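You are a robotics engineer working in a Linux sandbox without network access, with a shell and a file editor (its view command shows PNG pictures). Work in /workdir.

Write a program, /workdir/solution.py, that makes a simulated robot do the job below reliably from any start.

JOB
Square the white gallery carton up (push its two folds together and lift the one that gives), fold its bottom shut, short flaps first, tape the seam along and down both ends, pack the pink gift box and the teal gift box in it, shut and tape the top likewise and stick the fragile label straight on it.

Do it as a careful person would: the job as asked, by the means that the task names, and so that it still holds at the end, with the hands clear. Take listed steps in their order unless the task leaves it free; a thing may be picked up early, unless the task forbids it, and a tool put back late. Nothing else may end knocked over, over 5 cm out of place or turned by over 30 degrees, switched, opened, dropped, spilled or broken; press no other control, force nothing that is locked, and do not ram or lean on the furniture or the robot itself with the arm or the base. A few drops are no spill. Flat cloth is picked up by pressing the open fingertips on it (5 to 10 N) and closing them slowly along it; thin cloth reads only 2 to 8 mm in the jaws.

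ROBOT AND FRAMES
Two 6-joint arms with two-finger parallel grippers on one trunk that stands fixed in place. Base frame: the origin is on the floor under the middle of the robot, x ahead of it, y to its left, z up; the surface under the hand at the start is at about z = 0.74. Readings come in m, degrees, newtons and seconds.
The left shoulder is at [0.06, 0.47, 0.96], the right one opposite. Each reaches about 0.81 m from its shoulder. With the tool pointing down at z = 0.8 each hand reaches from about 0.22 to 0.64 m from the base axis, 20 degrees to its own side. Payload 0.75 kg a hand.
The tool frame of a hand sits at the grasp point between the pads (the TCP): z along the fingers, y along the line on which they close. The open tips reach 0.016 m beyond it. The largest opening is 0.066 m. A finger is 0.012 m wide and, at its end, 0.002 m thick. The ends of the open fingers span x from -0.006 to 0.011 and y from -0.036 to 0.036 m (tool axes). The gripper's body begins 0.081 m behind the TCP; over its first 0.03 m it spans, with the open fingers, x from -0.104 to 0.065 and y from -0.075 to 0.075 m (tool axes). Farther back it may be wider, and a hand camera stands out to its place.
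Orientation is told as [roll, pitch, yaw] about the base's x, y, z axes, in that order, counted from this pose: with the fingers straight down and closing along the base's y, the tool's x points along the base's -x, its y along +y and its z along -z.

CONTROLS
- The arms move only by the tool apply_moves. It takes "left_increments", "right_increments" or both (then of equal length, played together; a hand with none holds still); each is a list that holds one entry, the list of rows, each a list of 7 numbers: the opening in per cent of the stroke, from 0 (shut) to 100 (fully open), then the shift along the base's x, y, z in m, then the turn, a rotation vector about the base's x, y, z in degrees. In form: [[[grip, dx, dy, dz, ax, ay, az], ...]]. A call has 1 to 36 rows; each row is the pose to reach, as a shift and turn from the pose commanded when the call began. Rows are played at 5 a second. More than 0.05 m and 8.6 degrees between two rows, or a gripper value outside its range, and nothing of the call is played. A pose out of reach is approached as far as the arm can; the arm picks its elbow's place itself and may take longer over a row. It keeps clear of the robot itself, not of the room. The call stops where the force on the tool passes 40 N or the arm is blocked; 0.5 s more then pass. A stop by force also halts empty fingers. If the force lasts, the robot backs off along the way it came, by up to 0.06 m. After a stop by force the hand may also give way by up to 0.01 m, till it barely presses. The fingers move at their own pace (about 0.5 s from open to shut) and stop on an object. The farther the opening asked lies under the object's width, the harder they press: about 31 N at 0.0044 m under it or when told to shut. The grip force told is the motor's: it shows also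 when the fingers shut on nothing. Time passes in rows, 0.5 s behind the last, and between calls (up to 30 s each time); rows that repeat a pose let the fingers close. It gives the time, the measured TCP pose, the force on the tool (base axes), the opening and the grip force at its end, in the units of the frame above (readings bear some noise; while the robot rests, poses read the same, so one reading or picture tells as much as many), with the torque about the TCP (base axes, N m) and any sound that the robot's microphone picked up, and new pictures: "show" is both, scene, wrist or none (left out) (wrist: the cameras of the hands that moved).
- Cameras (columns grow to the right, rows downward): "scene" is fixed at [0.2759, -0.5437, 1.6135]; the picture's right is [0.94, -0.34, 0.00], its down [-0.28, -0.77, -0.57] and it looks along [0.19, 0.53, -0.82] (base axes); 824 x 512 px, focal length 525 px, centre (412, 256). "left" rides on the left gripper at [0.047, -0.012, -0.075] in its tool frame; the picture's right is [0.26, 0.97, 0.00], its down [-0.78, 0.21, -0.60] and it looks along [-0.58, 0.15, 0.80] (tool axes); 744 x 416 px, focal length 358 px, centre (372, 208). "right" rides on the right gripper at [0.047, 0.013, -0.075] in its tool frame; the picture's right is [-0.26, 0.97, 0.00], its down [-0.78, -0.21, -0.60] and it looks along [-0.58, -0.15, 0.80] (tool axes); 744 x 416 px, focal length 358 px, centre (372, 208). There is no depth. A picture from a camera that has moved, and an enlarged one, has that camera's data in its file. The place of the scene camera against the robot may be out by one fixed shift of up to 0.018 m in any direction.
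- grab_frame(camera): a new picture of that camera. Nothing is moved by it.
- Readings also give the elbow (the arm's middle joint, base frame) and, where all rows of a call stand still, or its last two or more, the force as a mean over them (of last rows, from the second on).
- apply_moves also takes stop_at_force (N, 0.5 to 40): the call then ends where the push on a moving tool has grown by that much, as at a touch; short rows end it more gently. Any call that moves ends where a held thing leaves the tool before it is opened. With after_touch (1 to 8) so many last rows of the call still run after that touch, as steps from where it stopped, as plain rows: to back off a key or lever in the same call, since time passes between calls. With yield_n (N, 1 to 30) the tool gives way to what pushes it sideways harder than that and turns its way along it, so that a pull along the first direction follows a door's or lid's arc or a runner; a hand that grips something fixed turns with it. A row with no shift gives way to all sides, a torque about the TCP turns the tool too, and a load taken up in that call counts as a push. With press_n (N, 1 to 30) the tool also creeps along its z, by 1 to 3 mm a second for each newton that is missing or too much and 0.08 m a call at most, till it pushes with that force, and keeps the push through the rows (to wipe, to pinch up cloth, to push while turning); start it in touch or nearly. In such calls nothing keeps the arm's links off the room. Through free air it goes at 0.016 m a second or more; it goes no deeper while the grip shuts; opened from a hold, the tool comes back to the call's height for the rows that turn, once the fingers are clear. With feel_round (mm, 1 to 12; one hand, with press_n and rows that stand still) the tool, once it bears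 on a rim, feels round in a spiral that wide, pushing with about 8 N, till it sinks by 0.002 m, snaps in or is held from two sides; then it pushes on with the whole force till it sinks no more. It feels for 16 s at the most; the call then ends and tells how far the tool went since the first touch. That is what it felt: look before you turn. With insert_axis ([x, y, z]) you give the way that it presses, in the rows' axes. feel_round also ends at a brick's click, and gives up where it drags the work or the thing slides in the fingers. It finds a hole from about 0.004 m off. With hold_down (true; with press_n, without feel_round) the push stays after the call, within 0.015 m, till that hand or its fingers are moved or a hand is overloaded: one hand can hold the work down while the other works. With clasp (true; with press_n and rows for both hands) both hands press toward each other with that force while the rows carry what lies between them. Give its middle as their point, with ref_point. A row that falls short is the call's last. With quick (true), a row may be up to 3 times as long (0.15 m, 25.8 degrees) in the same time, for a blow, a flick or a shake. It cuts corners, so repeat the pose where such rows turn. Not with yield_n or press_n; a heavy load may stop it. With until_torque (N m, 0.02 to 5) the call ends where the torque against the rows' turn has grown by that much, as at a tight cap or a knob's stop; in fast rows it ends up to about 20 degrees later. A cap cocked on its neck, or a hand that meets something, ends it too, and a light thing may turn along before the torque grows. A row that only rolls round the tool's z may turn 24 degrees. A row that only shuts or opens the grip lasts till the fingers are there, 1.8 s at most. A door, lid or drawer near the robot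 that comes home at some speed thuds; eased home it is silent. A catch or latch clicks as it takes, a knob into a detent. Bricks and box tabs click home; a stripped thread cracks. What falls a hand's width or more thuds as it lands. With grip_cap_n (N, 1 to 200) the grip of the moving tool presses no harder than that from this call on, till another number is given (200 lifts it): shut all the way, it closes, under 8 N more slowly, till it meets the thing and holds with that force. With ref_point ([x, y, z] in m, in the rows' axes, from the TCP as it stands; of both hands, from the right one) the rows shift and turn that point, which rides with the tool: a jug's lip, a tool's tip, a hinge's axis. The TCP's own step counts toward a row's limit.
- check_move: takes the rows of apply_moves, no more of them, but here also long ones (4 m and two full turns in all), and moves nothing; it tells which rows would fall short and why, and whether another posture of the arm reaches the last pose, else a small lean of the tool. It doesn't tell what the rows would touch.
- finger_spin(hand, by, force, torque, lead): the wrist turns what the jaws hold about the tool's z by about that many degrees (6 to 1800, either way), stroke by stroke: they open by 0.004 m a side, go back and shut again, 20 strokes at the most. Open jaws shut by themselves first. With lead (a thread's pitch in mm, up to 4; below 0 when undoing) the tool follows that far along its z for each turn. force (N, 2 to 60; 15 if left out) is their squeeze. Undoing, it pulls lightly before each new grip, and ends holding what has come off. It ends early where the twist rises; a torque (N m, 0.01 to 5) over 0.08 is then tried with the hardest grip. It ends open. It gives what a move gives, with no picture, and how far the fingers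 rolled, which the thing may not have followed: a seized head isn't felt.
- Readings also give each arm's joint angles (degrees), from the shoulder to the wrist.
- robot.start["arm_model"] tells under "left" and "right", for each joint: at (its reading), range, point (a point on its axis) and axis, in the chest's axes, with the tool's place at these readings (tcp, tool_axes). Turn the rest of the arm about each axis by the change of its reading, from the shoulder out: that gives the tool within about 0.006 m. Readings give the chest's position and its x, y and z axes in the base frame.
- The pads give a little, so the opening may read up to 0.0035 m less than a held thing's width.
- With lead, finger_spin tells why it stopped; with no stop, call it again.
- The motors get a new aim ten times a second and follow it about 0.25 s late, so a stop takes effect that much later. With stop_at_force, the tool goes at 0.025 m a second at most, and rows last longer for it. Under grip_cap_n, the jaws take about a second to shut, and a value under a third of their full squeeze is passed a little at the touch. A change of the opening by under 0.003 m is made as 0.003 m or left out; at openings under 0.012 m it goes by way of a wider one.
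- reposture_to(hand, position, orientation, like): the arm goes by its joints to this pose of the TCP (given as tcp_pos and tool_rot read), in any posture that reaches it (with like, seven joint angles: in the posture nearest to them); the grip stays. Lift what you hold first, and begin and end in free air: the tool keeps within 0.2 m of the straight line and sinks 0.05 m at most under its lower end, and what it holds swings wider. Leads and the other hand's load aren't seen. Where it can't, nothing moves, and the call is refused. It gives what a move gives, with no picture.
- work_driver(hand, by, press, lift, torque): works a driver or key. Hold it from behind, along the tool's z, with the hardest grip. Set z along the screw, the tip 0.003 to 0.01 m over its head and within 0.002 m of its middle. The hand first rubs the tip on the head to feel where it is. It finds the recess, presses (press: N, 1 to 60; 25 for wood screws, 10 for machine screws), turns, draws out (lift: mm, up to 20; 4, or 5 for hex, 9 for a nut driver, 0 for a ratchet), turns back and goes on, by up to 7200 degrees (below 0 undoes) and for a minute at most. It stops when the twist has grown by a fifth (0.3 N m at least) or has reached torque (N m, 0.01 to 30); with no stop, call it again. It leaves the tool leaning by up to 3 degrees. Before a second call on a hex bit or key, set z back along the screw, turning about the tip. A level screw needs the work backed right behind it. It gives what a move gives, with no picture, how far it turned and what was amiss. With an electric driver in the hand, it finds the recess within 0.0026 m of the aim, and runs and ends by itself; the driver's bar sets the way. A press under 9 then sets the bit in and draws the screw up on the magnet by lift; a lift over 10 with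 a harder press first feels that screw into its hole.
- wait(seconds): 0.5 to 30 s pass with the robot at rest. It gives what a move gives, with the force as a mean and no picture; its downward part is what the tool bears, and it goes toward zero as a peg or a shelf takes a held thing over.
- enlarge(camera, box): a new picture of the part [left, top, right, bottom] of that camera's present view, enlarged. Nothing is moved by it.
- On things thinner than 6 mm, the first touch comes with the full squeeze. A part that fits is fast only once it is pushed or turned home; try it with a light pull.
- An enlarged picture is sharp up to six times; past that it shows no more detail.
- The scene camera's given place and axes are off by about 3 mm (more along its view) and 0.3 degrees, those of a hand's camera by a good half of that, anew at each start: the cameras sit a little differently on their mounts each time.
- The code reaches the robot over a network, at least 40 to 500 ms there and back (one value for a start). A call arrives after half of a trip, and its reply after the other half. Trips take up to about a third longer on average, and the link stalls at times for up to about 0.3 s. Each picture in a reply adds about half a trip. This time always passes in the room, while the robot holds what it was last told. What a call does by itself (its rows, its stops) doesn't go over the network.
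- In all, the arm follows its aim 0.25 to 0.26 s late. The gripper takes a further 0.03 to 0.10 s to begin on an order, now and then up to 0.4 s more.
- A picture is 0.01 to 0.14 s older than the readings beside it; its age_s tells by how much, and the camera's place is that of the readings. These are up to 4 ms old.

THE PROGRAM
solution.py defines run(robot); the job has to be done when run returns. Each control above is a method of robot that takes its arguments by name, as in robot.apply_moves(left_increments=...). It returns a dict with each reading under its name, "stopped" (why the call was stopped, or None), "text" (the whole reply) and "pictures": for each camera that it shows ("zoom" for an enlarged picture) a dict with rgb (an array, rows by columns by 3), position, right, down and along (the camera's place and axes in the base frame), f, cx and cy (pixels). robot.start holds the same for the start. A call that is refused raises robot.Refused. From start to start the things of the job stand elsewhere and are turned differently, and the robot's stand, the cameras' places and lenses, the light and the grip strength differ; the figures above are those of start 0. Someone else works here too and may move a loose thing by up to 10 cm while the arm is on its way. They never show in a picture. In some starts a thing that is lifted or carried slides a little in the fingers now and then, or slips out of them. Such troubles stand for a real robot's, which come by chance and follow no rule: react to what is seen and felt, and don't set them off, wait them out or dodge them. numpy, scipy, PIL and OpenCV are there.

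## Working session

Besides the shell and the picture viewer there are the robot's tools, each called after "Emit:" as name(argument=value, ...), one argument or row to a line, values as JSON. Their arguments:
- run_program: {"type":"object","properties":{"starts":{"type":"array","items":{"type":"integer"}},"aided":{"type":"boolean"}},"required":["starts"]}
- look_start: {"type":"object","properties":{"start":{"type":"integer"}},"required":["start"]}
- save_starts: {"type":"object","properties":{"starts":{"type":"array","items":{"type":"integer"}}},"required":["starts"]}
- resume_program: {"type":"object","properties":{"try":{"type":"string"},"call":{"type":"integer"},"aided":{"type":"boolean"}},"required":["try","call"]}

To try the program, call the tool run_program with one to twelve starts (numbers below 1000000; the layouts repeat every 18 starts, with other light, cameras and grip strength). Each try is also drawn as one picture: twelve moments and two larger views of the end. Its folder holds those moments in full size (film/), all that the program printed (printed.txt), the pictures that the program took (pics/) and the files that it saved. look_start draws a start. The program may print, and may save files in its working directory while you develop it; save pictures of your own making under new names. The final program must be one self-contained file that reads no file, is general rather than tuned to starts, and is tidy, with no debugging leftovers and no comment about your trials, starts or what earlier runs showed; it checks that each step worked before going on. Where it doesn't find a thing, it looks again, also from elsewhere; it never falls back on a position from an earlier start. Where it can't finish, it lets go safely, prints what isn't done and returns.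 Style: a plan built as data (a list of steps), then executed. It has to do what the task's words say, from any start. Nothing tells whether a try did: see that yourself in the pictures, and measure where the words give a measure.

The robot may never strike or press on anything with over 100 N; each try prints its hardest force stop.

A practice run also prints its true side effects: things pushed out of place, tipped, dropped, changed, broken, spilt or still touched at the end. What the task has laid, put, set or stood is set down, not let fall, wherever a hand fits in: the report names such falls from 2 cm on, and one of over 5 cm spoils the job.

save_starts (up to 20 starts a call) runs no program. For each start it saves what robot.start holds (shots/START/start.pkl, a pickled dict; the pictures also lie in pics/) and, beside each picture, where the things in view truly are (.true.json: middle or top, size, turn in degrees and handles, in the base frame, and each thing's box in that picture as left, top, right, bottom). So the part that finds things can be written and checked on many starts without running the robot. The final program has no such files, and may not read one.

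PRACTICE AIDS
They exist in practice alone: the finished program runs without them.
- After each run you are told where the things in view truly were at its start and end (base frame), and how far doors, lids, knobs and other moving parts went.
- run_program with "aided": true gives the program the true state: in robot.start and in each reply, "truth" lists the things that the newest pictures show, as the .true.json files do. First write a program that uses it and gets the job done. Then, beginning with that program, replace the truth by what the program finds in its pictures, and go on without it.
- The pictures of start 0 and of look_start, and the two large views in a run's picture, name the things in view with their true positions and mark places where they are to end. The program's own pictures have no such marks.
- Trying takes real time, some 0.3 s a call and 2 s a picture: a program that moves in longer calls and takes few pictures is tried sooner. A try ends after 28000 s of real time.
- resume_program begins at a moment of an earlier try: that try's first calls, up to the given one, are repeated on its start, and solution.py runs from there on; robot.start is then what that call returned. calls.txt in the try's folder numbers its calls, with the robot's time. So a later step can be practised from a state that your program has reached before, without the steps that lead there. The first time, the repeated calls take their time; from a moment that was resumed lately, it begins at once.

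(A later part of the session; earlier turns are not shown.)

```bash
cd /workdir; wc src/*.py dev/*.py; ls runs | tail -5
```

```text
   146    447   3575 src/a_geom.py
   110    732   5137 src/b_arm.py
    80    441   3959 src/c_view.py
   191   1124  10012 src/d_rig.py
   166   1010   8136 src/e_space.py
    77    449   3995 src/f_mover.py
   158   1000   7647 src/g_things.py
   134    858   7153 src/h_sight.py
   218   1261  11748 src/i_eyes.py
    90    476   4020 src/j_hands.py
    86    501   4739 src/k_square.py
   111    590   5393 src/l_turn.py
   112    692   5878 src/m_fold.py
   160    954   8677 src/n_tape.py
   169    868   7986 src/o_pack.py
    95    361   3902 src/p_job.py
    63    176   4270 dev/cal1.py
    29    125   1840 dev/cal2.py
    21     64   1456 dev/cal3.py
    61    253   3911 dev/dev3.py
   132    655   8805 dev/devrig.py
    88    343   5354 dev/dry.py
    12     37   1074 dev/grid.py
    37     87   1958 dev/kin.py
    40    160   2628 dev/lib.py
    12     57    813 dev/mklay.py
    15     40    698 dev/mont.py
    19     63    881 dev/ov.py
   138    564   8083 dev/rig.py
     7     19    405 dev/t.py
    16     53   1024 dev/x1.py
  2793  14460 145157 total
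076_start6
077_start1
077_start2
077_start5
077_start6
```

```bash
cd /workdir; cat src/a_geom.py src/b_arm.py src/c_view.py src/d_rig.py
```

```text
import contextlib
import copy
import re
from collections import namedtuple
from functools import cached_property

import cv2
import numpy as np
from scipy.ndimage import map_coordinates
from scipy.optimize import least_squares
from scipy.spatial.transform import Rotation

# ---------------------------------------------------------------- geometry

X, Y, Z = np.eye(3)
DOWN = np.diag([-1.0, 1.0, -1.0])    # tool axes with the fingers straight down


class Trouble(Exception):
    """A step could not be done or did not work."""


class Slipped(Trouble):
    """A held thing has left the hand."""


class NoPosture(Trouble):
    """A hand cannot follow any of the paths offered."""


def vec(*values):
    return np.array(values, float)


def unit(v):
    v = np.asarray(v, float)
    return v / np.linalg.norm(v, axis=-1, keepdims=True)


def about(axis, degrees):
    """Rotation matrices about a coordinate axis, for one angle or many."""
    a = np.radians(degrees)
    m = np.zeros(np.shape(a) + (3, 3))
    i, j = (axis + 1) % 3, (axis + 2) % 3
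    m[..., axis, axis] = 1
    m[..., i, i] = m[..., j, j] = np.cos(a)
    m[..., j, i] = np.sin(a)
    m[..., i, j] = -np.sin(a)
    return m


def rx(degrees):
    return about(0, degrees)


def ry(degrees):
    return about(1, degrees)


def rz(degrees):
    return about(2, degrees)


def spin(rotvec):
    return Rotation.from_rotvec(rotvec, degrees=True).as_matrix()


def rotvec(matrix):
    return Rotation.from_matrix(matrix).as_rotvec(degrees=True)


def angle_between(a, b):
    return np.linalg.norm(rotvec(b @ a.T))


def blend(a, b, t):
    return spin(t * rotvec(b @ a.T)) @ a


def wrap(degrees, period=360):
    return (degrees + period / 2) % period - period / 2


def cosd(degrees):
    return np.cos(np.radians(degrees))


def sind(degrees):
    return np.sin(np.radians(degrees))


def heading(v):
    return np.degrees(np.arctan2(v[1], v[0]))


def aimed(yaw, pitch=0.0, roll=0.0):
    """Tool axes with the fingers raised by pitch from straight down toward yaw."""
    return rz(yaw) @ ry(-pitch) @ DOWN @ rz(roll)


def tool_axes(along, closing):
    """Tool axes from the way the fingers point and the line on which they close."""
    z = unit(along)
    y = unit(closing - z * np.dot(closing, z))
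    return np.column_stack([np.cross(y, z), y, z])


class Frame:
    """A place and axes; calling it maps its own coordinates to the parent's."""

    def __init__(self, p, R=np.eye(3)):
        self.p, self.R = np.array(p, float), np.array(R, float)

    def __call__(self, *point):
        return self.p + np.asarray(point[0] if len(point) == 1 else point, float) @ self.R.T

    def __matmul__(self, other):
        return Frame(self(other.p), self.R @ other.R)

    def __add__(self, shift):
        return Frame(self.p + shift, self.R)

    def __sub__(self, shift):
        return Frame(self.p - shift, self.R)

    def local(self, points):
        return (np.asarray(points, float) - self.p) @ self.R

    def inverse(self):
        return Frame(-self.p @ self.R, self.R.T)

    def turned(self, R, pivot):
        return Frame(pivot + R @ (self.p - pivot), R @ self.R)

    def near(self, other, distance, degrees):
        return np.linalg.norm(self.p - other.p) < distance and angle_between(self.R, other.R) < degrees

    def toward(self, other, t):
        return Frame(self.p + (other.p - self.p) * t, blend(self.R, other.R, t))


def placed(point, R, tool_point):
    """The tool frame with axes R that has its own tool_point at point."""
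    return Frame(point - R @ tool_point, R)


# -------------------------------------------------------------------- arms

HANDS = ('left', 'right')
STROKE = 0.066
JOINT_LOW = vec(-173, -102, 4, -173, -103, -173)
JOINT_HIGH = vec(173, 68, 176, 173, 124, 173)
JOINT_FRICTION = vec(0.22, 1.0, 0.5, 0.28, 0.3, 0.28)    # degrees of lag either way
JOINT_PLAY = vec(0.08, 0.08, 0.1, 0.3, 0.2, 0.4)         # misses too small to mend
JOINT_STIFFNESS = vec(2.35, 3.5, 4.5, 1.05, 1.5, 0.3)    # N m a degree
UPPER_ARM, FOREARM, HAND_LENGTH = vec(0.06, 0, 0.3), 0.3, 0.2
FLANGE = np.array([[0, 0, 1], [0, 1, 0], [-1, 0, 0.0]])
TIP = vec(0.005, 0, 0.017)    # the middle of the shut fingers' end, in tool axes


def other(hand):
    return HANDS[hand == 'left']


def fingertip(side, opening=STROKE):
    """The end of the finger on the tool's +y (side 1) or -y (side -1) side."""
    return TIP + Y * side * opening / 2


def joint_sag(q):
    return vec(0, 0.5 + 1.35 * sind(q[1] + 11.3), 0.35, 0, 0, 0)


class Arm:
    """Kinematics of one arm, as read (nominal) and as it truly stands."""

    def __init__(self, name):
        self.name = name
        self.side = 1 if name == 'left' else -1
        self.shoulder = vec(0.06, 0.47 * self.side, 0.96)
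        self.errors = np.zeros(15)    # joint offsets, shoulder shift (mm), camera shift (mm) and turn

    def chain(self, q):
        """Elbow, wrist, TCP and tool axes for one row of joint angles or many."""
        q, s = np.asarray(q, float), -self.side
        R = rz(s * q[..., 0]) @ ry(q[..., 1])
        elbow = self.shoulder + R @ UPPER_ARM
        R = R @ ry(q[..., 2] - 90)
        wrist = elbow + FOREARM * R[..., 0]
        R = R @ rx(s * q[..., 3]) @ ry(q[..., 4]) @ rx(s * q[..., 5]) @ FLANGE
        return elbow, wrist, wrist + HAND_LENGTH * R[..., 2], R

    def nominal(self, q):
        return Frame(*self.chain(q)[2:])

    def pose(self, q, errors=None):
        e = self.errors if errors is None else errors
        return self.nominal(q + e[:6]) + e[6:9] / 1000

    def give(self, q, point):
        """How far each joint yields, in degrees, to a newton along each axis at this point of the tool."""
        levers = [self.pose(q + 0.01 * joint)(point) - self.pose(q)(point) for joint in np.eye(6)]
        return np.array(levers) / np.radians(0.01) / JOINT_STIFFNESS[:, None]

    def solve_nominal(self, p, R):
        """Joint angles for one tool pose or many; NaN where it is too far."""
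        s = -self.side
        w = p - HAND_LENGTH * R[..., 2] - self.shoulder
        a, b, d = np.linalg.norm(UPPER_ARM), FOREARM, np.linalg.norm(w, axis=-1)
        bend = np.degrees(np.arctan2(UPPER_ARM[0], UPPER_ARM[2]))
        with np.errstate(invalid='ignore'):
            at_shoulder = np.degrees(np.arccos((a * a + d * d - b * b) / (2 * a * d)))
            at_elbow = np.degrees(np.arccos((a * a + b * b - d * d) / (2 * a * b)))
        waist = np.degrees(np.arctan2(w[..., 1], w[..., 0]))
        lean = np.degrees(np.arctan2(np.hypot(w[..., 0], w[..., 1]), w[..., 2])) - at_shoulder - bend
        elbow = 180 - at_elbow + bend
        M = np.swapaxes(rz(waist) @ ry(lean + elbow - 90), -1, -2) @ R @ FLANGE.T
        return np.stack([s * waist, lean, elbow,
                         s * np.degrees(np.arctan2(M[..., 1, 0], -M[..., 2, 0])),
                         np.degrees(np.arccos(np.clip(M[..., 0, 0], -1, 1))),
                         s * np.degrees(np.arctan2(M[..., 0, 1], M[..., 0, 2]))], -1)

    def solve(self, frames):
        """Joint readings along a path of true tool frames, for both postures of the wrist.
        Where the wrist passes through its straight posture, its joints go on evenly."""
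        p, R = np.array([f.p for f in frames]), np.array([f.R for f in frames])
        q = self.solve_nominal(p - self.errors[6:9] / 1000, R)
        rows = np.arange(len(q))
        bent = rows[~(q[:, 4] < 7) | (rows == 0) | (rows == rows[-1])]
        crossed = (np.abs(wrap(np.diff(q[bent, 3], prepend=q[0, 3]))) > 100) & (q[bent, 4] < 25)
        one = np.where(np.cumsum(crossed)[:, None] % 2, flipped(q[bent]), q[bent])
        both = np.array([one, flipped(one)]) - self.errors[:6]
        both = both[:, :1] + np.cumsum(wrap(np.diff(both, axis=1, prepend=both[:, :1])), axis=1)
        return np.array([[np.interp(rows, bent, joint) for joint in path.T] for path in both]).transpose(0, 2, 1)

    def follow(self, frames, start):
        """Joint readings along a path that begins at start; raises Trouble if the arm cannot follow it."""
        q = min(self.solve(frames), key=lambda q: np.abs(wrap(q[0] - start)).sum())
        q = q - 360 * np.round((q[0] - start) / 360)
        bad = ~(leeway(q) >= -1)
        if bad.any():
            i = int(np.argmax(bad))
            raise Trouble(f'the {self.name} hand cannot reach {frames[i].p.round(3)} (joints {q[i].round()})')
        return q


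def flipped(q):
    """The other posture of the wrist for the same tool pose."""
    return wrap(q * vec(1, 1, 1, 1, -1, 1) + vec(0, 0, 0, 180, 0, 180))


def leeway(q):
    """Degrees left to the nearest joint limit."""
    return np.minimum(q - JOINT_LOW, JOINT_HIGH - q).min(-1)


# ----------------------------------------------------------------- cameras

CAMERA_PLACE = {'left': vec(0.047, -0.012, -0.075), 'right': vec(0.047, 0.013, -0.075)}


def ramp(x, zero, one):
    return np.clip((x - zero) / (one - zero), 0, 1)


# How well a tint (light, warm, green) agrees with each colour, from 0 to 1.
COLOURS = {
    'white': lambda light, warm, green: ramp(abs(warm), 0.28, 0.1) * ramp(abs(green), 0.14, 0.08) * ramp(light, -1.3, -0.9),
    'pink': lambda light, warm, green: ramp(green, -0.06, -0.14) * ramp(warm, 0.85, 0.65) * ramp(light, -1.7, -1.3),
    'teal': lambda light, warm, green: ramp(green - warm, 0.16, 0.3) * ramp(light, -1.7, -1.3),
    'red': lambda light, warm, green: ramp(green, -0.1, -0.25) * ramp(warm, 0.1, 0.35),
    'tape': lambda light, warm, green: ramp(warm, 0.15, 0.35),
    'glowing': lambda light, warm, green: np.maximum(ramp(warm, 0.6, 0.9), ramp(green, -0.06, -0.16)),
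}


class View:
    """A picture, with the camera's place as told and as it truly is."""

    def __init__(self, picture, arm=None, q=None):
        self.rgb = np.asarray(picture['rgb'])[..., :3]
        self.f, self.centre = picture['f'], vec(picture['cx'], picture['cy']) - 0.5
        axes = np.column_stack([picture['right'], picture['down'], picture['along']])
        self.told = Frame(picture['position'], Rotation.from_matrix(axes).as_matrix())
        self.arm, self.q, self.frame = arm, q, self.told
        self.blockers = self.arms = None    # all boxes that stand in the way, and those of the robot
        self.cast = np.zeros(3)

    def camera(self, errors):
        """The camera's true frame, given the errors of its arm or, for the scene camera, its own."""
        if self.arm is None:
            return Frame(self.told.p + errors[:3] / 1000, spin(errors[3:]) @ self.told.R)
        mount = self.arm.nominal(self.q).inverse() @ self.told
        return self.arm.pose(self.q, errors) @ Frame(mount.p + errors[9:12] / 1000, spin(errors[12:]) @ mount.R)

    def project(self, points, frame=None):
        d = (frame or self.frame).local(points)
        return self.centre + self.f * d[..., :2] / np.maximum(d[..., 2:], 1e-3)

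    def rays(self, pixels):
        u = (np.asarray(pixels, float) - self.centre) / self.f
        return np.concatenate([u, np.ones_like(u[..., :1])], -1) @ self.frame.R.T

    def within(self, pixels):
        return ((pixels > 1) & (pixels < np.array(self.rgb.shape[1::-1]) - 2)).all(-1)

    def shows(self, points):
        return self.within(self.project(points)) & ~self.blockers.hide(self.frame.p, points)

    @cached_property
    def unhidden(self):
        rows, columns = np.mgrid[4:self.rgb.shape[0] + 4:8, 4:self.rgb.shape[1] + 4:8]
        rays = self.rays(np.stack([columns, rows], -1).reshape(-1, 2))
        return ~self.arms.hide(self.frame.p, self.frame.p + rays, 9).reshape(rows.shape)

    def open_at(self, pixels):
        """Whether these pixels lie in the picture and clear of the robot."""
        cells = np.clip(pixels // 8, 0, np.array(self.unhidden.shape[::-1]) - 1).astype(int)
        return self.within(pixels) & self.unhidden[cells[..., 1], cells[..., 0]]

    @cached_property
    def tints(self):
        """Per pixel: the logarithms of brightness, of red over blue and of green over both."""
        red, green, blue = cv2.split(np.log(cv2.GaussianBlur(self.rgb.astype(np.float32), (0, 0), 0.7) + 4))
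        light = (red + green + blue) / 3
        return cv2.merge([light - np.percentile(light[::4, ::4], 92), red - blue, green - (red + blue) / 2])

    def tint(self, pixels):
        """The tints at a grid of pixels, without the camera's colour cast."""
        return cv2.remap(self.tints, pixels.astype(np.float32), None, cv2.INTER_LINEAR,
                         borderMode=cv2.BORDER_REPLICATE) - self.cast.astype(np.float32)

    def likeness(self, colour, pixels):
        return COLOURS[colour](*np.moveaxis(self.tint(pixels), -1, 0))


# ------------------------------------------------------------------ motion

class Drive:
    """How far each joint's order has to lead it against sag and friction; learnt on the way."""

    def __init__(self):
        self.up, self.down = JOINT_FRICTION.copy(), -JOINT_FRICTION
        self.way = np.zeros(6)         # the way each joint last went, from -1 to 1
        self.learnt_at = np.full(6, 999.0)

    def order(self, q, way):
        return q - joint_sag(q) + (1 + way) / 2 * self.up + (1 - way) / 2 * self.down

    def learn(self, q, miss):
        miss = 0.6 * np.clip(miss, -1.5, 1.5) * (np.abs(self.way) > 0.8)
        elsewhere = np.abs(q - self.learnt_at).max() > 8
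        self.up += miss * ((self.way > 0) | elsewhere)
        self.down += miss * ((self.way < 0) | elsewhere)
        middle, half = (self.up + self.down) / 2, (self.up - self.down) / 2
        half = np.clip(half, 0.4 * JOINT_FRICTION, 1.8 * JOINT_FRICTION)
        self.up, self.down, self.learnt_at = middle + half, middle - half, q


class Rig:
    """Moves the hands to true poses."""

    def __init__(self, robot):
        self.robot, self.reading = robot, dict(robot.start)
        self.arms = {h: Arm(h) for h in HANDS}
        self.drives = {h: Drive() for h in HANDS}
        self.goal = {h: self.q(h) for h in HANDS}         # joint readings aimed at
        self.command = {h: None for h in HANDS}           # what the robot was last told
        self.opening = {h: STROKE for h in HANDS}
        self.loads = {h: None for h in HANDS}             # boxes that ride on a tool, in its axes
        self.scene_errors = np.zeros(6)

    def call(self, name, **arguments):
        try:
            reply = getattr(self.robot, name)(**arguments)
        except self.robot.Refused as refusal:
            raise Trouble(f'{name} was refused: {refusal}')
        self.reading.update(reply)
        return reply

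    def read_pose(self, h):
        R = Rotation.from_euler('xyz', self.reading[h + '_tool_rot'], degrees=True).as_matrix()
        return Frame(self.reading[h + '_tcp_pos'], R @ DOWN)

    def q(self, h):
        """The joint readings, refined by the tool pose, which is told more finely."""
        coarse = np.delete(np.array(self.reading[h + '_joint angles'], float), 2)
        pose = self.read_pose(h)
        fine = self.arms[h].solve_nominal(pose.p, pose.R)
        return next((q for q in (fine, flipped(fine)) if np.abs(q - coarse).max() < 0.5), coarse)

    def pose(self, h):
        return self.arms[h].pose(self.q(h))

    def aim(self, h):
        return self.arms[h].pose(self.goal[h])

    def force(self, h):
        return np.array(self.reading[h + '_ft_force'], float)

    def pressing(self, h, frame, force, point=TIP):
        """The pose to aim at so that the hand, stopped at frame, pushes with this force."""
        arm = self.arms[h]
        q = min(arm.solve([frame])[:, 0], key=lambda q: np.abs(wrap(q - self.goal[h])).sum())
        if not np.isfinite(q).all():
            raise Trouble(f'the {h} hand cannot reach {frame.p.round(3)}')
        return arm.pose(q + arm.give(q, point) @ force)

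    def effort(self, h, point=TIP):
        """The force with which this point of the hand pushes, from how far the joints lag."""
        q = self.q(h)
        weight = 1 / (JOINT_FRICTION + 0.2)
        return np.linalg.lstsq(self.arms[h].give(q, point) * weight[:, None], (self.goal[h] - q) * weight)[0]

    def width(self, h):
        return self.reading[h + '_gripper_width']

    def view(self, camera, picture=None):
        picture = picture or self.call('grab_frame', camera=camera)['pictures'][camera]
        view = View(picture) if camera == 'scene' else View(picture, self.arms[camera], self.q(camera))
        view.frame = view.camera(self.scene_errors if camera == 'scene' else self.arms[camera].errors)
        return view

    def repose(self, h, q):
        """Goes to joint angles by an absolute order, after which the command is known exactly."""
        pose = self.arms[h].nominal(q)
        rpy = Rotation.from_matrix(pose.R @ DOWN).as_euler('xyz', degrees=True)
        self.call('reposture_to', hand=h, position=pose.p.tolist(), orientation=rpy.tolist(),
                  like=np.insert(q, 2, 0).tolist())
        self.command[h], self.goal[h], self.drives[h].way = pose, self.q(h), np.zeros(6)

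    def orders(self, tracks):
        """Rows of {hand: (ordered pose, opening, joint angles, way)}, each short enough to be played."""
        last = {h: (self.command[h], self.opening[h], self.goal[h], self.drives[h].way) for h in tracks}
        rows = []
        for i in range(len(next(iter(tracks.values()))[0])):
            row = {}
            for h, (joints, openings) in tracks.items():
                step, way = joints[i] - last[h][2], last[h][3]
                way = way + (np.sign(step) - way) * (1 - np.exp(-(step / 0.03) ** 2))
                row[h] = self.arms[h].nominal(self.drives[h].order(joints[i], way)), openings[i], joints[i], way
            n = 1 + int(max(max(np.linalg.norm(row[h][0].p - last[h][0].p) / 0.049,
                                angle_between(row[h][0].R, last[h][0].R) / 8.4) for h in row))
            rows += [{h: (last[h][0].toward(row[h][0], k / n), *row[h][1:]) for h in row} for k in range(1, n + 1)]
            last = row
        return rows

    def play(self, tracks, hold=0, **options):
        """Plays {hand: (rows of joint angles, openings)}, then stands for hold rows."""
        rows = self.orders(tracks)
        rows += rows[-1:] * hold
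        while rows:
            part = rows[:-(-len(rows) // -(-len(rows) // 36))]
            increments = {h + '_increments': [[[float(np.clip(100 * row[h][1] / STROKE, 0, 100)),
                                                *(row[h][0].p - self.command[h].p).tolist(),
                                                *rotvec(row[h][0].R @ self.command[h].R.T).tolist()] for row in part]]
                          for h in tracks}
            stopped = self.call('apply_moves', **increments, **options)['stopped']
            if not stopped:
                for h in tracks:
                    self.command[h], self.opening[h], self.goal[h], self.drives[h].way = part[-1][h]
                rows = rows[len(part):]
                continue
            found = re.search(r'row (\d+)', stopped)
            played = int(np.clip(int(found.group(1)), 1, len(part))) if found else 1
            for h in tracks:
                self.opening[h], self.goal[h], self.drives[h].way = part[played - 1][h][1], self.q(h), np.zeros(6)
                self.command[h] = self.arms[h].nominal(self.goal[h] - joint_sag(self.goal[h]))
            if 'left the tool' not in stopped:
                raise Trouble(f'the move was stopped: {stopped}')
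            if any(self.loads[h] is not None for h in tracks):
                raise Slipped(stopped)
            rows = rows[played:]    # a flap that slips from between the fingers is no loss
            if rows:
                rows = self.orders({h: ([row[h][2] for row in rows], [row[h][1] for row in rows]) for h in tracks})

    def move(self, step=0.03, turn=5.5, hold=0, options=None, **paths):
        """Moves one hand or both along straight pieces. A waypoint is a Frame,
        an opening, or both as a pair; the hands reach their n-th waypoints together."""
        paths = {h: w if isinstance(w, list) else [w] for h, w in paths.items()}
        now = {h: (self.aim(h), self.opening[h]) for h in paths}
        frames, openings = {h: [now[h][0]] for h in paths}, {h: [] for h in paths}
        for i in range(max(map(len, paths.values()))):
            then = {}
            for h, path in paths.items():
                w = path[min(i, len(path) - 1)]
                then[h] = w if isinstance(w, tuple) else (w, now[h][1]) if isinstance(w, Frame) else (now[h][0], w)
            n = max(1, *(int(np.ceil(max(np.linalg.norm(then[h][0].p - now[h][0].p) / step,
                                         angle_between(now[h][0].R, then[h][0].R) / turn) - 1e-6)) for h in paths))
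            for h in paths:
                for t in np.arange(1, n + 1) / n:
                    frames[h].append(now[h][0].toward(then[h][0], t))
                    openings[h].append(now[h][1] + (then[h][1] - now[h][1]) * t)
            now = then
        tracks = {h: (self.arms[h].follow(frames[h], self.goal[h])[1:], openings[h]) for h in paths}
        self.play(tracks, hold, **(options or {}))

    def sweep(self, h, corners, opening=None):
        """Follows straight pieces in joint space."""
        arm, rows, q = self.arms[h], [], self.goal[h]
        for corner in corners:
            line = q + (corner - q) * np.linspace(0, 1, 41)[:, None]
            _, _, p, R = arm.chain(line)
            cost = np.max([np.linalg.norm(np.diff(p, axis=0), axis=1) / 0.034,
                           np.linalg.norm(rotvec(R[1:] @ R[:-1].transpose(0, 2, 1)), axis=1) / 6.0,
                           np.abs(np.diff(line, axis=0)).max(1) / 8.0], axis=0) + 1e-9
            total = np.r_[0, np.cumsum(cost)]
            n = int(np.ceil(total[-1]))
            rows += [q + (corner - q) * np.interp(total[-1] * (k + 1) / n, total, np.linspace(0, 1, 41))
                     for k in range(n)]
            q = corner
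        self.play({h: (rows, [self.opening[h] if opening is None else opening] * len(rows))})

    def settle(self, *hands, within=0.001, tries=3):
        """Removes what is left of the tracking error, in free air."""
        for _ in range(tries):
            tracks = {}
            for h in hands:
                q, goal = self.q(h), self.goal[h]
                if np.abs(self.aim(h)(TIP) - self.pose(h)(TIP)).max() > within:
                    self.drives[h].learn(q, goal - q)
                    tracks[h] = [goal], [self.opening[h]]
                    self.goal[h] = np.where(np.abs(goal - q) > JOINT_PLAY, q, goal)
            if not tracks:
                return
            self.play(tracks)
```

```bash
cd /workdir; cat src/e_space.py src/f_mover.py src/g_things.py
```

```text
# -------------------------------------------------------------- free space


class Boxes:
    """Oriented boxes: middles, axes and half sizes, with any leading dimensions."""

    def __init__(self, middle, axes, half):
        self.middle, self.axes, self.half = middle, axes, np.broadcast_to(half, middle.shape)

    @staticmethod
    def spanning(*spans):
        """Boxes along the axes, each given as (x0, x1, y0, y1, z0, z1)."""
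        s = np.array(spans, float).reshape(-1, 3, 2)
        return Boxes(s.mean(2), np.tile(np.eye(3), (len(s), 1, 1)), np.abs(s[..., 1] - s[..., 0]) / 2)

    @staticmethod
    def join(parts):
        return Boxes(np.concatenate([b.middle for b in parts], -2), np.concatenate([b.axes for b in parts], -3),
                     np.concatenate([b.half for b in parts], -2))

    def carried(self, p, R):
        """The boxes, moved by one pose or by many."""
        return Boxes(p[..., None, :] + self.middle @ np.swapaxes(R, -1, -2), R[..., None, :, :] @ self.axes, self.half)

    def at(self, frame):
        return self.carried(frame.p, frame.R)

    def grown(self, margin):
        return Boxes(self.middle, self.axes, self.half + margin)

    def lowest(self):
        return (self.middle[:, 2] - (np.abs(self.axes[:, 2]) * self.half).sum(1)).min()

    def edges(self, spacing):
        """Points along all but the shortest edges, and the edges' directions."""
        points, ways = [], []
        for middle, axes, half in zip(self.middle, self.axes, self.half):
            for axis in np.nonzero(half > 0.004)[0]:
                n = int(np.ceil(2 * half[axis] / spacing - 0.01))
                signs = np.stack(np.meshgrid((2 * np.arange(n) + 1) / n - 1, (-1, 1), (-1, 1)), -1).reshape(-1, 3)
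                points.append(middle + (np.roll(signs, axis, 1) * half) @ axes.T)
                ways.append(np.tile(axes[:, axis], (4 * n, 1)))
        return np.concatenate(points), np.concatenate(ways)

    def hide(self, eye, points, beyond=1.0):
        """Whether the line from the eye to each point, lengthened beyond times, meets a box."""
        start = np.einsum('kj,kji->ki', eye - self.middle, self.axes)[:, None]
        way = (points - eye) @ self.axes + 1e-12
        a, b = (-self.half[:, None] - start) / way, (self.half[:, None] - start) / way
        near, far = np.minimum(a, b).max(-1), np.maximum(a, b).min(-1)
        return ((near < far) & (far > 0) & (near < beyond)).any(0)

    def gaps(self, other, most=0.05):
        """For each of many poses of these boxes, their least separation from the others, capped."""
        shape = self.middle.shape[:1] + other.middle.shape[-2:]
        middle, half = np.broadcast_to(other.middle, shape), np.broadcast_to(other.half, shape)
        axes = np.broadcast_to(other.axes, shape + (3,))
        offset = np.einsum('nakj,nkji->naki', self.middle[:, :, None] - middle[:, None], axes)
        rough = np.linalg.norm(np.maximum(np.abs(offset) - half[:, None], 0), axis=-1)
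        n, a, k = np.nonzero(rough - np.linalg.norm(self.half, axis=-1)[..., None] < most)
        t, ha, hb = offset[n, a, k], self.half[n, a], half[n, k]
        edges = np.swapaxes(self.axes[n, a], -1, -2) @ axes[n, k]
        crossed = np.cross(edges[:, :, None], np.eye(3)).reshape(-1, 9, 3)
        length = np.linalg.norm(crossed, axis=-1, keepdims=True)
        normals = np.concatenate([edges, np.broadcast_to(np.eye(3), edges.shape),
                                  np.where(length > 1e-3, crossed / np.maximum(length, 1e-3), X)], 1)
        apart = (np.abs(normals @ t[..., None]) - np.abs(normals) @ hb[..., None]
                 - np.abs(normals @ np.swapaxes(edges, -1, -2)) @ ha[..., None]).max((1, 2))
        gaps = np.full(shape[0], float(most))
        np.minimum.at(gaps, n, apart)
        return gaps


HAND_BODY = Boxes.spanning((-0.030, 0.032, -0.076, 0.076, -0.104, -0.079),    # rail
                           (-0.114, 0.014, -0.025, 0.025, -0.143, -0.101),    # motor and depth camera
                           (0.030, 0.068, -0.033, 0.033, -0.098, -0.076),     # small camera
                           (-0.035, 0.035, -0.035, 0.035, -0.235, -0.140))    # wrist
FINGER_SLICES = ((-0.004, 0.014, 0.008, 0.000, 0.017), (-0.009, 0.019, 0.015, -0.020, 0.000),
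                 (-0.015, 0.026, 0.025, -0.045, -0.020), (-0.027, 0.032, 0.028, -0.079, -0.045))
TABLE_TOP = 0.74
TABLE = Boxes.spanning((0.17, 1.3, -1, 1, 0.6, TABLE_TOP))
TRUNK = Boxes.spanning((-0.3, 0.17, -0.62, 0.62, 0.5, 0.833))


def finger_boxes(opening, skip=0):
    """The fingers in tool axes, without their first skip slices."""
    return Boxes.spanning(*[(x0, x1, side * opening / 2, side * (opening / 2 + thick), z0, z1)
                            for x0, x1, thick, z0, z1 in FINGER_SLICES[skip:] for side in (1, -1)])


def hand_boxes(opening, skip=0):
    return Boxes.join([HAND_BODY, finger_boxes(opening, skip)])


def link_boxes(a, b, radius):
    along = unit(b - a)
    across = unit(np.cross(Z + 0.01 * X, along))
    half = np.linalg.norm(b - a, axis=-1, keepdims=True) / 2 * X + radius * vec(0.7, 1, 1)
    axes = np.stack([along, across, np.cross(along, across)], -1)
    return Boxes(((a + b) / 2)[..., None, :], axes[..., None, :, :], half[..., None, :])


def arm_boxes(arm, q, tool):
    """The arm at these joint readings, with the boxes that ride on its tool."""
    elbow, wrist, p, R = arm.chain(q + arm.errors[:6])
    shift = arm.errors[6:9] / 1000
    return Boxes.join([tool.carried(p + shift, R), link_boxes(elbow + shift, wrist + shift, 0.038),
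                       link_boxes(arm.shoulder + 0 * elbow, elbow, 0.04)])


def find_route(start, goal, gaps, margin=0.015):
    """Corners of a way in joint space along which gaps(q) stays over the margin,
    or over as much of it as the two ends have themselves."""
    ends = gaps(np.array([start, goal]))
    if ends[1] < -0.002:
        raise Trouble('there is no room for the hand')
    weight = vec(1, 1, 0.7, 0.4, 0.5, 0.3)

    def free(a, b):
        q = a + (b - a) * np.linspace(0, 1, 2 + int(np.abs((b - a) * weight).max() / 1.0))[:, None]
        need = np.minimum(*(gap - 0.001 + 0.0008 * np.abs((q - end) * weight).max(1)
                            for gap, end in zip(ends, (start, goal))))
        return (gaps(q) >= np.minimum(need, margin)).all()

    if free(start, goal):
        return [goal]
    random = np.random.default_rng(0)
    trees = [[start], [-1]], [[goal], [-1]]
    low = np.maximum(np.minimum(start, goal) - vec(35, 45, 35, 50, 45, 60), JOINT_LOW)
    high = np.minimum(np.maximum(start, goal) + vec(35, 15, 35, 50, 45, 60), JOINT_HIGH)
    for i in range(4000):
        (nodes, parents), (others, _) = trees[i % 2], trees[1 - i % 2]
        sample = random.uniform(low, high)
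        near = int(np.argmin(np.linalg.norm((np.array(nodes) - sample) * weight, axis=1)))
        reach = random.choice([4, 10, 25]) / np.linalg.norm((sample - nodes[near]) * weight)
        new = nodes[near] + (sample - nodes[near]) * min(1, reach)
        if not free(nodes[near], new):
            continue
        nodes.append(new)
        parents.append(near)
        meet = int(np.argmin(np.linalg.norm((np.array(others) - new) * weight, axis=1)))
        if free(new, others[meet]):
            break
    else:
        raise Trouble('no free way was found for the arm')
    halves = []
    for (nodes, parents), k in zip(trees, (len(nodes) - 1, meet)[::1 - 2 * (i % 2)]):
        halves.append([])
        while k >= 0:
            halves[-1].append(nodes[k])
            k = parents[k]
    way = halves[0][::-1] + halves[1]
    for _ in range(60):
        if len(way) < 3:
            break
        a, b = np.sort(random.uniform(0, len(way) - 1, 2))
        qa, qb = (way[int(s)] + (way[int(s) + 1] - way[int(s)]) * (s % 1) for s in (a, b))
        if int(a) < int(b) and free(qa, qb):
            way = way[:int(a) + 1] + [qa, qb] + way[int(b) + 1:]
    corners, k = [], 0
    while k < len(way) - 1:
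        k = next(j for j in range(len(way) - 1, k, -1) if j == k + 1 or free(way[k], way[j]))
        corners.append(way[k])
    return corners


class Mover(Rig):
    """Finds postures and ways for the hands among the things on the table."""

    def __init__(self, robot):
        super().__init__(robot)
        self.things = {}    # what stands on the table, by name

    def tool(self, h, opening=None, skip=0):
        hand = hand_boxes(self.opening[h] if opening is None else opening, skip)
        return hand if self.loads[h] is None else Boxes.join([hand, self.loads[h]])

    def surroundings(self, h, ignore=()):
        parts = [TRUNK] + [thing.boxes() for name, thing in self.things.items() if name not in ignore]
        if 'table' not in ignore:
            parts.append(TABLE)
        if other(h) not in ignore:
            parts.append(arm_boxes(self.arms[other(h)], self.goal[other(h)], self.tool(other(h))))
        return Boxes.join(parts)

    @contextlib.contextmanager
    def keeping_clear(self, parts):
        """Plans made meanwhile also avoid these boxes."""
        self.things['reserved'] = Thing(Frame(Z * 0), Boxes.join(parts))
        try:
            yield
        finally:
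            del self.things['reserved']

    def rate(self, h, frames, tool, around):
        """The better wrist posture for a path, as (score, joints); a score under 0 rules it out."""
        best = -np.inf, None
        for q in self.arms[h].solve(frames):
            if not leeway(q).min() > 1:
                continue
            swing = np.abs(np.diff(q[:, 3], prepend=q[0, 3]))[np.abs(q[:, 4]) < 20].max(initial=0)
            ease = min(leeway(q).min() / 12, (np.abs(q[[0, -1], 4]).min() - 8) / 15, (q[:, 2].min() - 22) / 22,
                       (45 - swing) / 30)
            if ease < 0:
                continue
            score = min(1, ease, arm_boxes(self.arms[h], q, tool).gaps(around, 0.02).min() / 0.015)
            score *= 1 - np.abs(q[0] - self.goal[h]).sum() / 4000
            if score > best[0]:
                best = score, q
        return best

    def choose(self, h, path, options, opening=None, ignore=(), skip=2, free_start=True):
        """Ranks the options as (score, option, joints). Each path(*option) has to begin in free air;
        later on, the ignored things and the fingers' first skip slices don't count."""
        tool, around = self.tool(h, opening, skip), self.surroundings(h, ignore)
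        whole, everything = self.tool(h, opening), self.surroundings(h) if free_start else around
        rated = []
        for i, option in enumerate(options):
            score, q = self.rate(h, path(*option), tool, around)
            if score > 0 and arm_boxes(self.arms[h], q[:1], whole).gaps(everything, 0.01)[0] > 0.001:
                rated.append((score * (1 - 0.15 * i / len(options)), option, q))
        if not rated:
            raise NoPosture(f'the {h} hand has no posture for {path.__name__.replace("_", " ")}')
        return sorted(rated, key=lambda r: -r[0])

    def travel(self, h, q, opening=None):
        """Goes to these joint readings round whatever is in the way."""
        tool, around = self.tool(h, max(self.opening[h], opening or 0)), self.surroundings(h)
        if np.abs(q - self.goal[h]).max() > 0.01:
            route = find_route(self.goal[h], q, lambda rows: arm_boxes(self.arms[h], rows, tool).gaps(around, 0.02))
            self.sweep(h, route, opening)

    def approach(self, h, path, options, opening=None, ignore=(), skip=2):
        """Goes to the beginning of the best path, and gives its option."""
        _, option, q = self.choose(h, path, options, opening, ignore, skip)[0]
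        self.travel(h, q[0], opening)
        return option

    def room(self, name, frames):
        """The least gap between the thing at these frames and the other things."""
        others = [TRUNK] + [thing.boxes() for other_name, thing in self.things.items() if other_name != name]
        moved = self.things[name].own_shape().carried(np.array([f.p for f in frames]), np.array([f.R for f in frames]))
        return moved.gaps(Boxes.join(others)).min()
# ------------------------------------------------------------------ things

LENGTH, WIDTH, HEIGHT = 0.2, 0.14, 0.1       # the carton, between its creases
FLAP, CARD, INSET = 0.07, 0.0035, 0.003
SHORT, LONG, SIDES = (0, 180), (90, 270), (0, 90, 180, 270)
CREASE = {0: 0.047, 90: 0.051, 180: 0.047, 270: 0.051}    # from the middle of each wall
GIFTS = 'pink gift box', 'teal gift box'
GIFT = vec(0.125, 0.056, 0.034)
GIFT_SHAPE = Boxes.spanning((-GIFT[0] / 2, GIFT[0] / 2, -GIFT[1] / 2, GIFT[1] / 2, 0, GIFT[2]))
GIFT_LID = Boxes.spanning((-GIFT[0] / 2, GIFT[0] / 2, -GIFT[1] / 2, GIFT[1] / 2, 0.014, GIFT[2]))
# The label: x toward its red band. Its feeder has the same frame.
LABEL_END = 0.057
LABEL_SHAPE = Boxes.spanning((-LABEL_END, LABEL_END, -0.038, 0.038, -0.0005, 0))
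LABEL_WHITE = Boxes.spanning((-LABEL_END, 0.030, -0.038, 0.038, -0.0005, 0))
LABEL_BAND = Boxes.spanning((0.030, LABEL_END, -0.038, 0.038, -0.0005, 0))
FEEDER_TOP = 0.075
FEEDER_SHAPE = Boxes.spanning((-0.034, 0.086, -0.059, 0.059, -FEEDER_TOP, 0), (-LABEL_END, 0, -0.038, 0.038, -0.004, 0))
BOARD_SHAPE = Boxes.spanning(*[(0.03 * k, 0.3, -1, 1, 0.09 * k, 0.09 * k + 0.09) for k in range(3)])
CLUTTER_SHAPE = Boxes.spanning((0.2, 1, -1, 1, 0, 0.11))    # where things may stand that are not yet found
# The tape gun, lying on its side: x toward the nose, z along the rollers.
GUN_ROLL, ROLL_RADIUS, HUB_RADIUS, TAPE_HALF = vec(0.036, 0.0105, 0), 0.054, 0.037, 0.024
GUN_ROLLER, ROLLER_RADIUS = vec(0.143, -0.051, 0), 0.012
GUN_HANDLE = Boxes.spanning((-0.15, -0.023, -0.0275, -0.007, -0.016, 0.013))
GUN_SHAPE = Boxes.join([GUN_HANDLE, Boxes.spanning(
    (-0.016, 0.092, -0.03, 0.047, -0.029, 0.029), (0, 0.076, -0.046, 0.063, -0.029, 0.029),
    (0.09, 0.134, -0.055, 0, -0.029, 0.026), (0.131, 0.155, -0.0635, -0.0395, -0.029, 0.026))])


class Thing:
    """A rigid thing: its frame, its shape in that frame, its colour, and the part that has this colour."""
    spread = 0.01, 0.01, 4    # how far a fit may take the parameters of varied()

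    def __init__(self, frame, shape, colour=None, coloured=None):
        self.frame, self.shape, self.colour, self.coloured = frame, shape, colour, coloured

    def boxes(self):
        return self.shape.at(self.frame)

    def body(self):
        return self.boxes() if self.coloured is None else self.coloured.at(self.frame)

    def edges(self):
        return self.body().edges(0.005)

    def at(self, frame):
        thing = copy.copy(self)
        thing.frame = frame
        return thing

    def moved(self, x, y, turn):
        return self.at(self.frame.turned(rz(turn), self.frame.p) + vec(x, y, 0))

    def varied(self, parameters):
        return self.moved(*parameters)

    def on_table(self):
        return self.at(self.frame + Z * (TABLE_TOP - self.boxes().lowest()))

    def own_shape(self):
        return self.boxes().at(self.frame.inverse())


class Gun(Thing):
    """The tape gun; it is known by its red handle and its amber roll."""

    def __init__(self, frame):
        turns = rz(np.arange(0, 180, 15))
        roll = Boxes(np.tile(GUN_ROLL, (len(turns), 1)), turns, vec(ROLL_RADIUS, 0.1316 * ROLL_RADIUS, TAPE_HALF))
        super().__init__(frame, GUN_SHAPE, 'glowing', Boxes.join([GUN_HANDLE, roll]))

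    def edges(self):
        turns = rz(np.arange(0, 360, 7.5))
        rings = [(GUN_ROLL + radius * turns[..., 0] + Z * z, turns[..., 1]) for radius, z in
                 ((ROLL_RADIUS, TAPE_HALF), (ROLL_RADIUS, -TAPE_HALF), (HUB_RADIUS, TAPE_HALF))]
        points, ways = map(np.concatenate, zip(GUN_HANDLE.edges(0.008), *rings))
        return self.frame(points), ways @ self.frame.R.T


class Carton(Thing):
    """The carton. Its frame lies in its middle, x along the seams, z toward the flaps in work.
    A wall is named by the heading of its outer face, a flap by its wall and its end (1 upper, -1 lower).
    Skew is how far the short walls are turned from square; flap angles count inward from straight."""

    spread = (0.01, 0.01, 4, 1, 1, 5) + (10,) * 4 + (3,) * 4

    def __init__(self, frame, skew, flaps, front):
        super().__init__(frame, None, 'white')
        self.skew, self.flaps, self.front = skew, flaps, front

    def bent(self, flaps, skew=None):
        return Carton(self.frame, self.skew if skew is None else skew, {**self.flaps, **flaps}, self.front)

    def varied(self, p):
        flaps = zip([(side, end) for end in (1, -1) for side in SIDES], p[6:])
        carton = self.bent({flap: self.flaps[flap] + change for flap, change in flaps}, self.skew + p[5])
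        rocked = spin(vec(p[3], p[4], 0) + rotvec(self.level().R @ self.frame.R.T))
        return carton.at(self.frame.turned(rocked, self.frame.p)).moved(*p[:3]).on_table()

    def level(self):
        """The nearest frame in which it rests flat on an end or a wall."""
        ups = [self.frame.R[:, 2], -self.frame.R[:, 2]] + [self.wall(side).R[:, 0] for side in SIDES]
        up = max(ups, key=lambda v: v[2])
        return Frame(self.frame.p, Rotation.align_vectors(Z, up)[0].as_matrix() @ self.frame.R)

    def base(self):
        """The middle of the front wall's inner face: x away from the upper flaps, z into the carton."""
        return self.wall(self.front) @ Frame(-X * CARD / 2, -np.column_stack([Z, Y, X]))

    def sheared(self, skew):
        """The carton with another skew, its front wall left where it is."""
        carton = self.bent({}, skew)
        return carton.at(carton.frame + (self.base().p - carton.base().p))

    def from_other_end(self):
        """The same carton, with z toward its other flaps."""
        return Carton(Frame(self.frame.p, self.frame.R @ rx(180)), -self.skew,
                      {(-side % 360, -end): angle for (side, end), angle in self.flaps.items()}, -self.front % 360)

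    def facing(self, way):
        """The same carton, with x the way along its seams that is nearer to this one."""
        if self.frame.R[:, 0] @ way >= 0:
            return self
        return Carton(Frame(self.frame.p, self.frame.R @ rz(180)), self.skew,
                      {((side + 180) % 360, end): angle for (side, end), angle in self.flaps.items()},
                      (self.front + 180) % 360)

    def wall(self, side):
        """A wall's frame: x out of its face, z toward the upper flaps."""
        if side in SHORT:
            R, middle = rz(side + self.skew), rz(side) @ X * LENGTH / 2
        else:
            R, middle = rz(side), rz(side + self.skew) @ X * WIDTH / 2
        return self.frame @ Frame(middle + R @ X * CARD / 2, R)

    def flap(self, side, end=1, angle=None):
        """A flap's frame: x out of its face, z from its crease to its edge."""
        angle = self.flaps[side, end] if angle is None else angle
        return self.wall(side) @ Frame(Z * end * CREASE[side], rx(90 - 90 * end) @ ry(-angle))

    def boxes(self):
        parts = []
        for side in SIDES:
            half = (WIDTH if side in SHORT else LENGTH) / 2
            wall = Boxes.spanning((-CARD / 2, CARD / 2, -half, half, -CREASE[side], CREASE[side]))
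            flap = Boxes.spanning((-CARD / 2, CARD / 2, INSET - half, half - INSET, 0, FLAP))
            parts += [wall.at(self.wall(side))] + [flap.at(self.flap(side, end)) for end in (1, -1)]
        return Boxes.join(parts)

    def edges(self):
        return self.boxes().edges(0.01)


def flat_carton():
    """The carton as it comes: on its front wall, with its bottom flaps toward the robot."""
    flaps = {(side, end): 0.0 for side in SIDES for end in (1, -1)}
    return Carton(Frame(vec(0, 0, 0), np.column_stack([Y, -Z, -X])), -88.0, flaps, 90).on_table()
```

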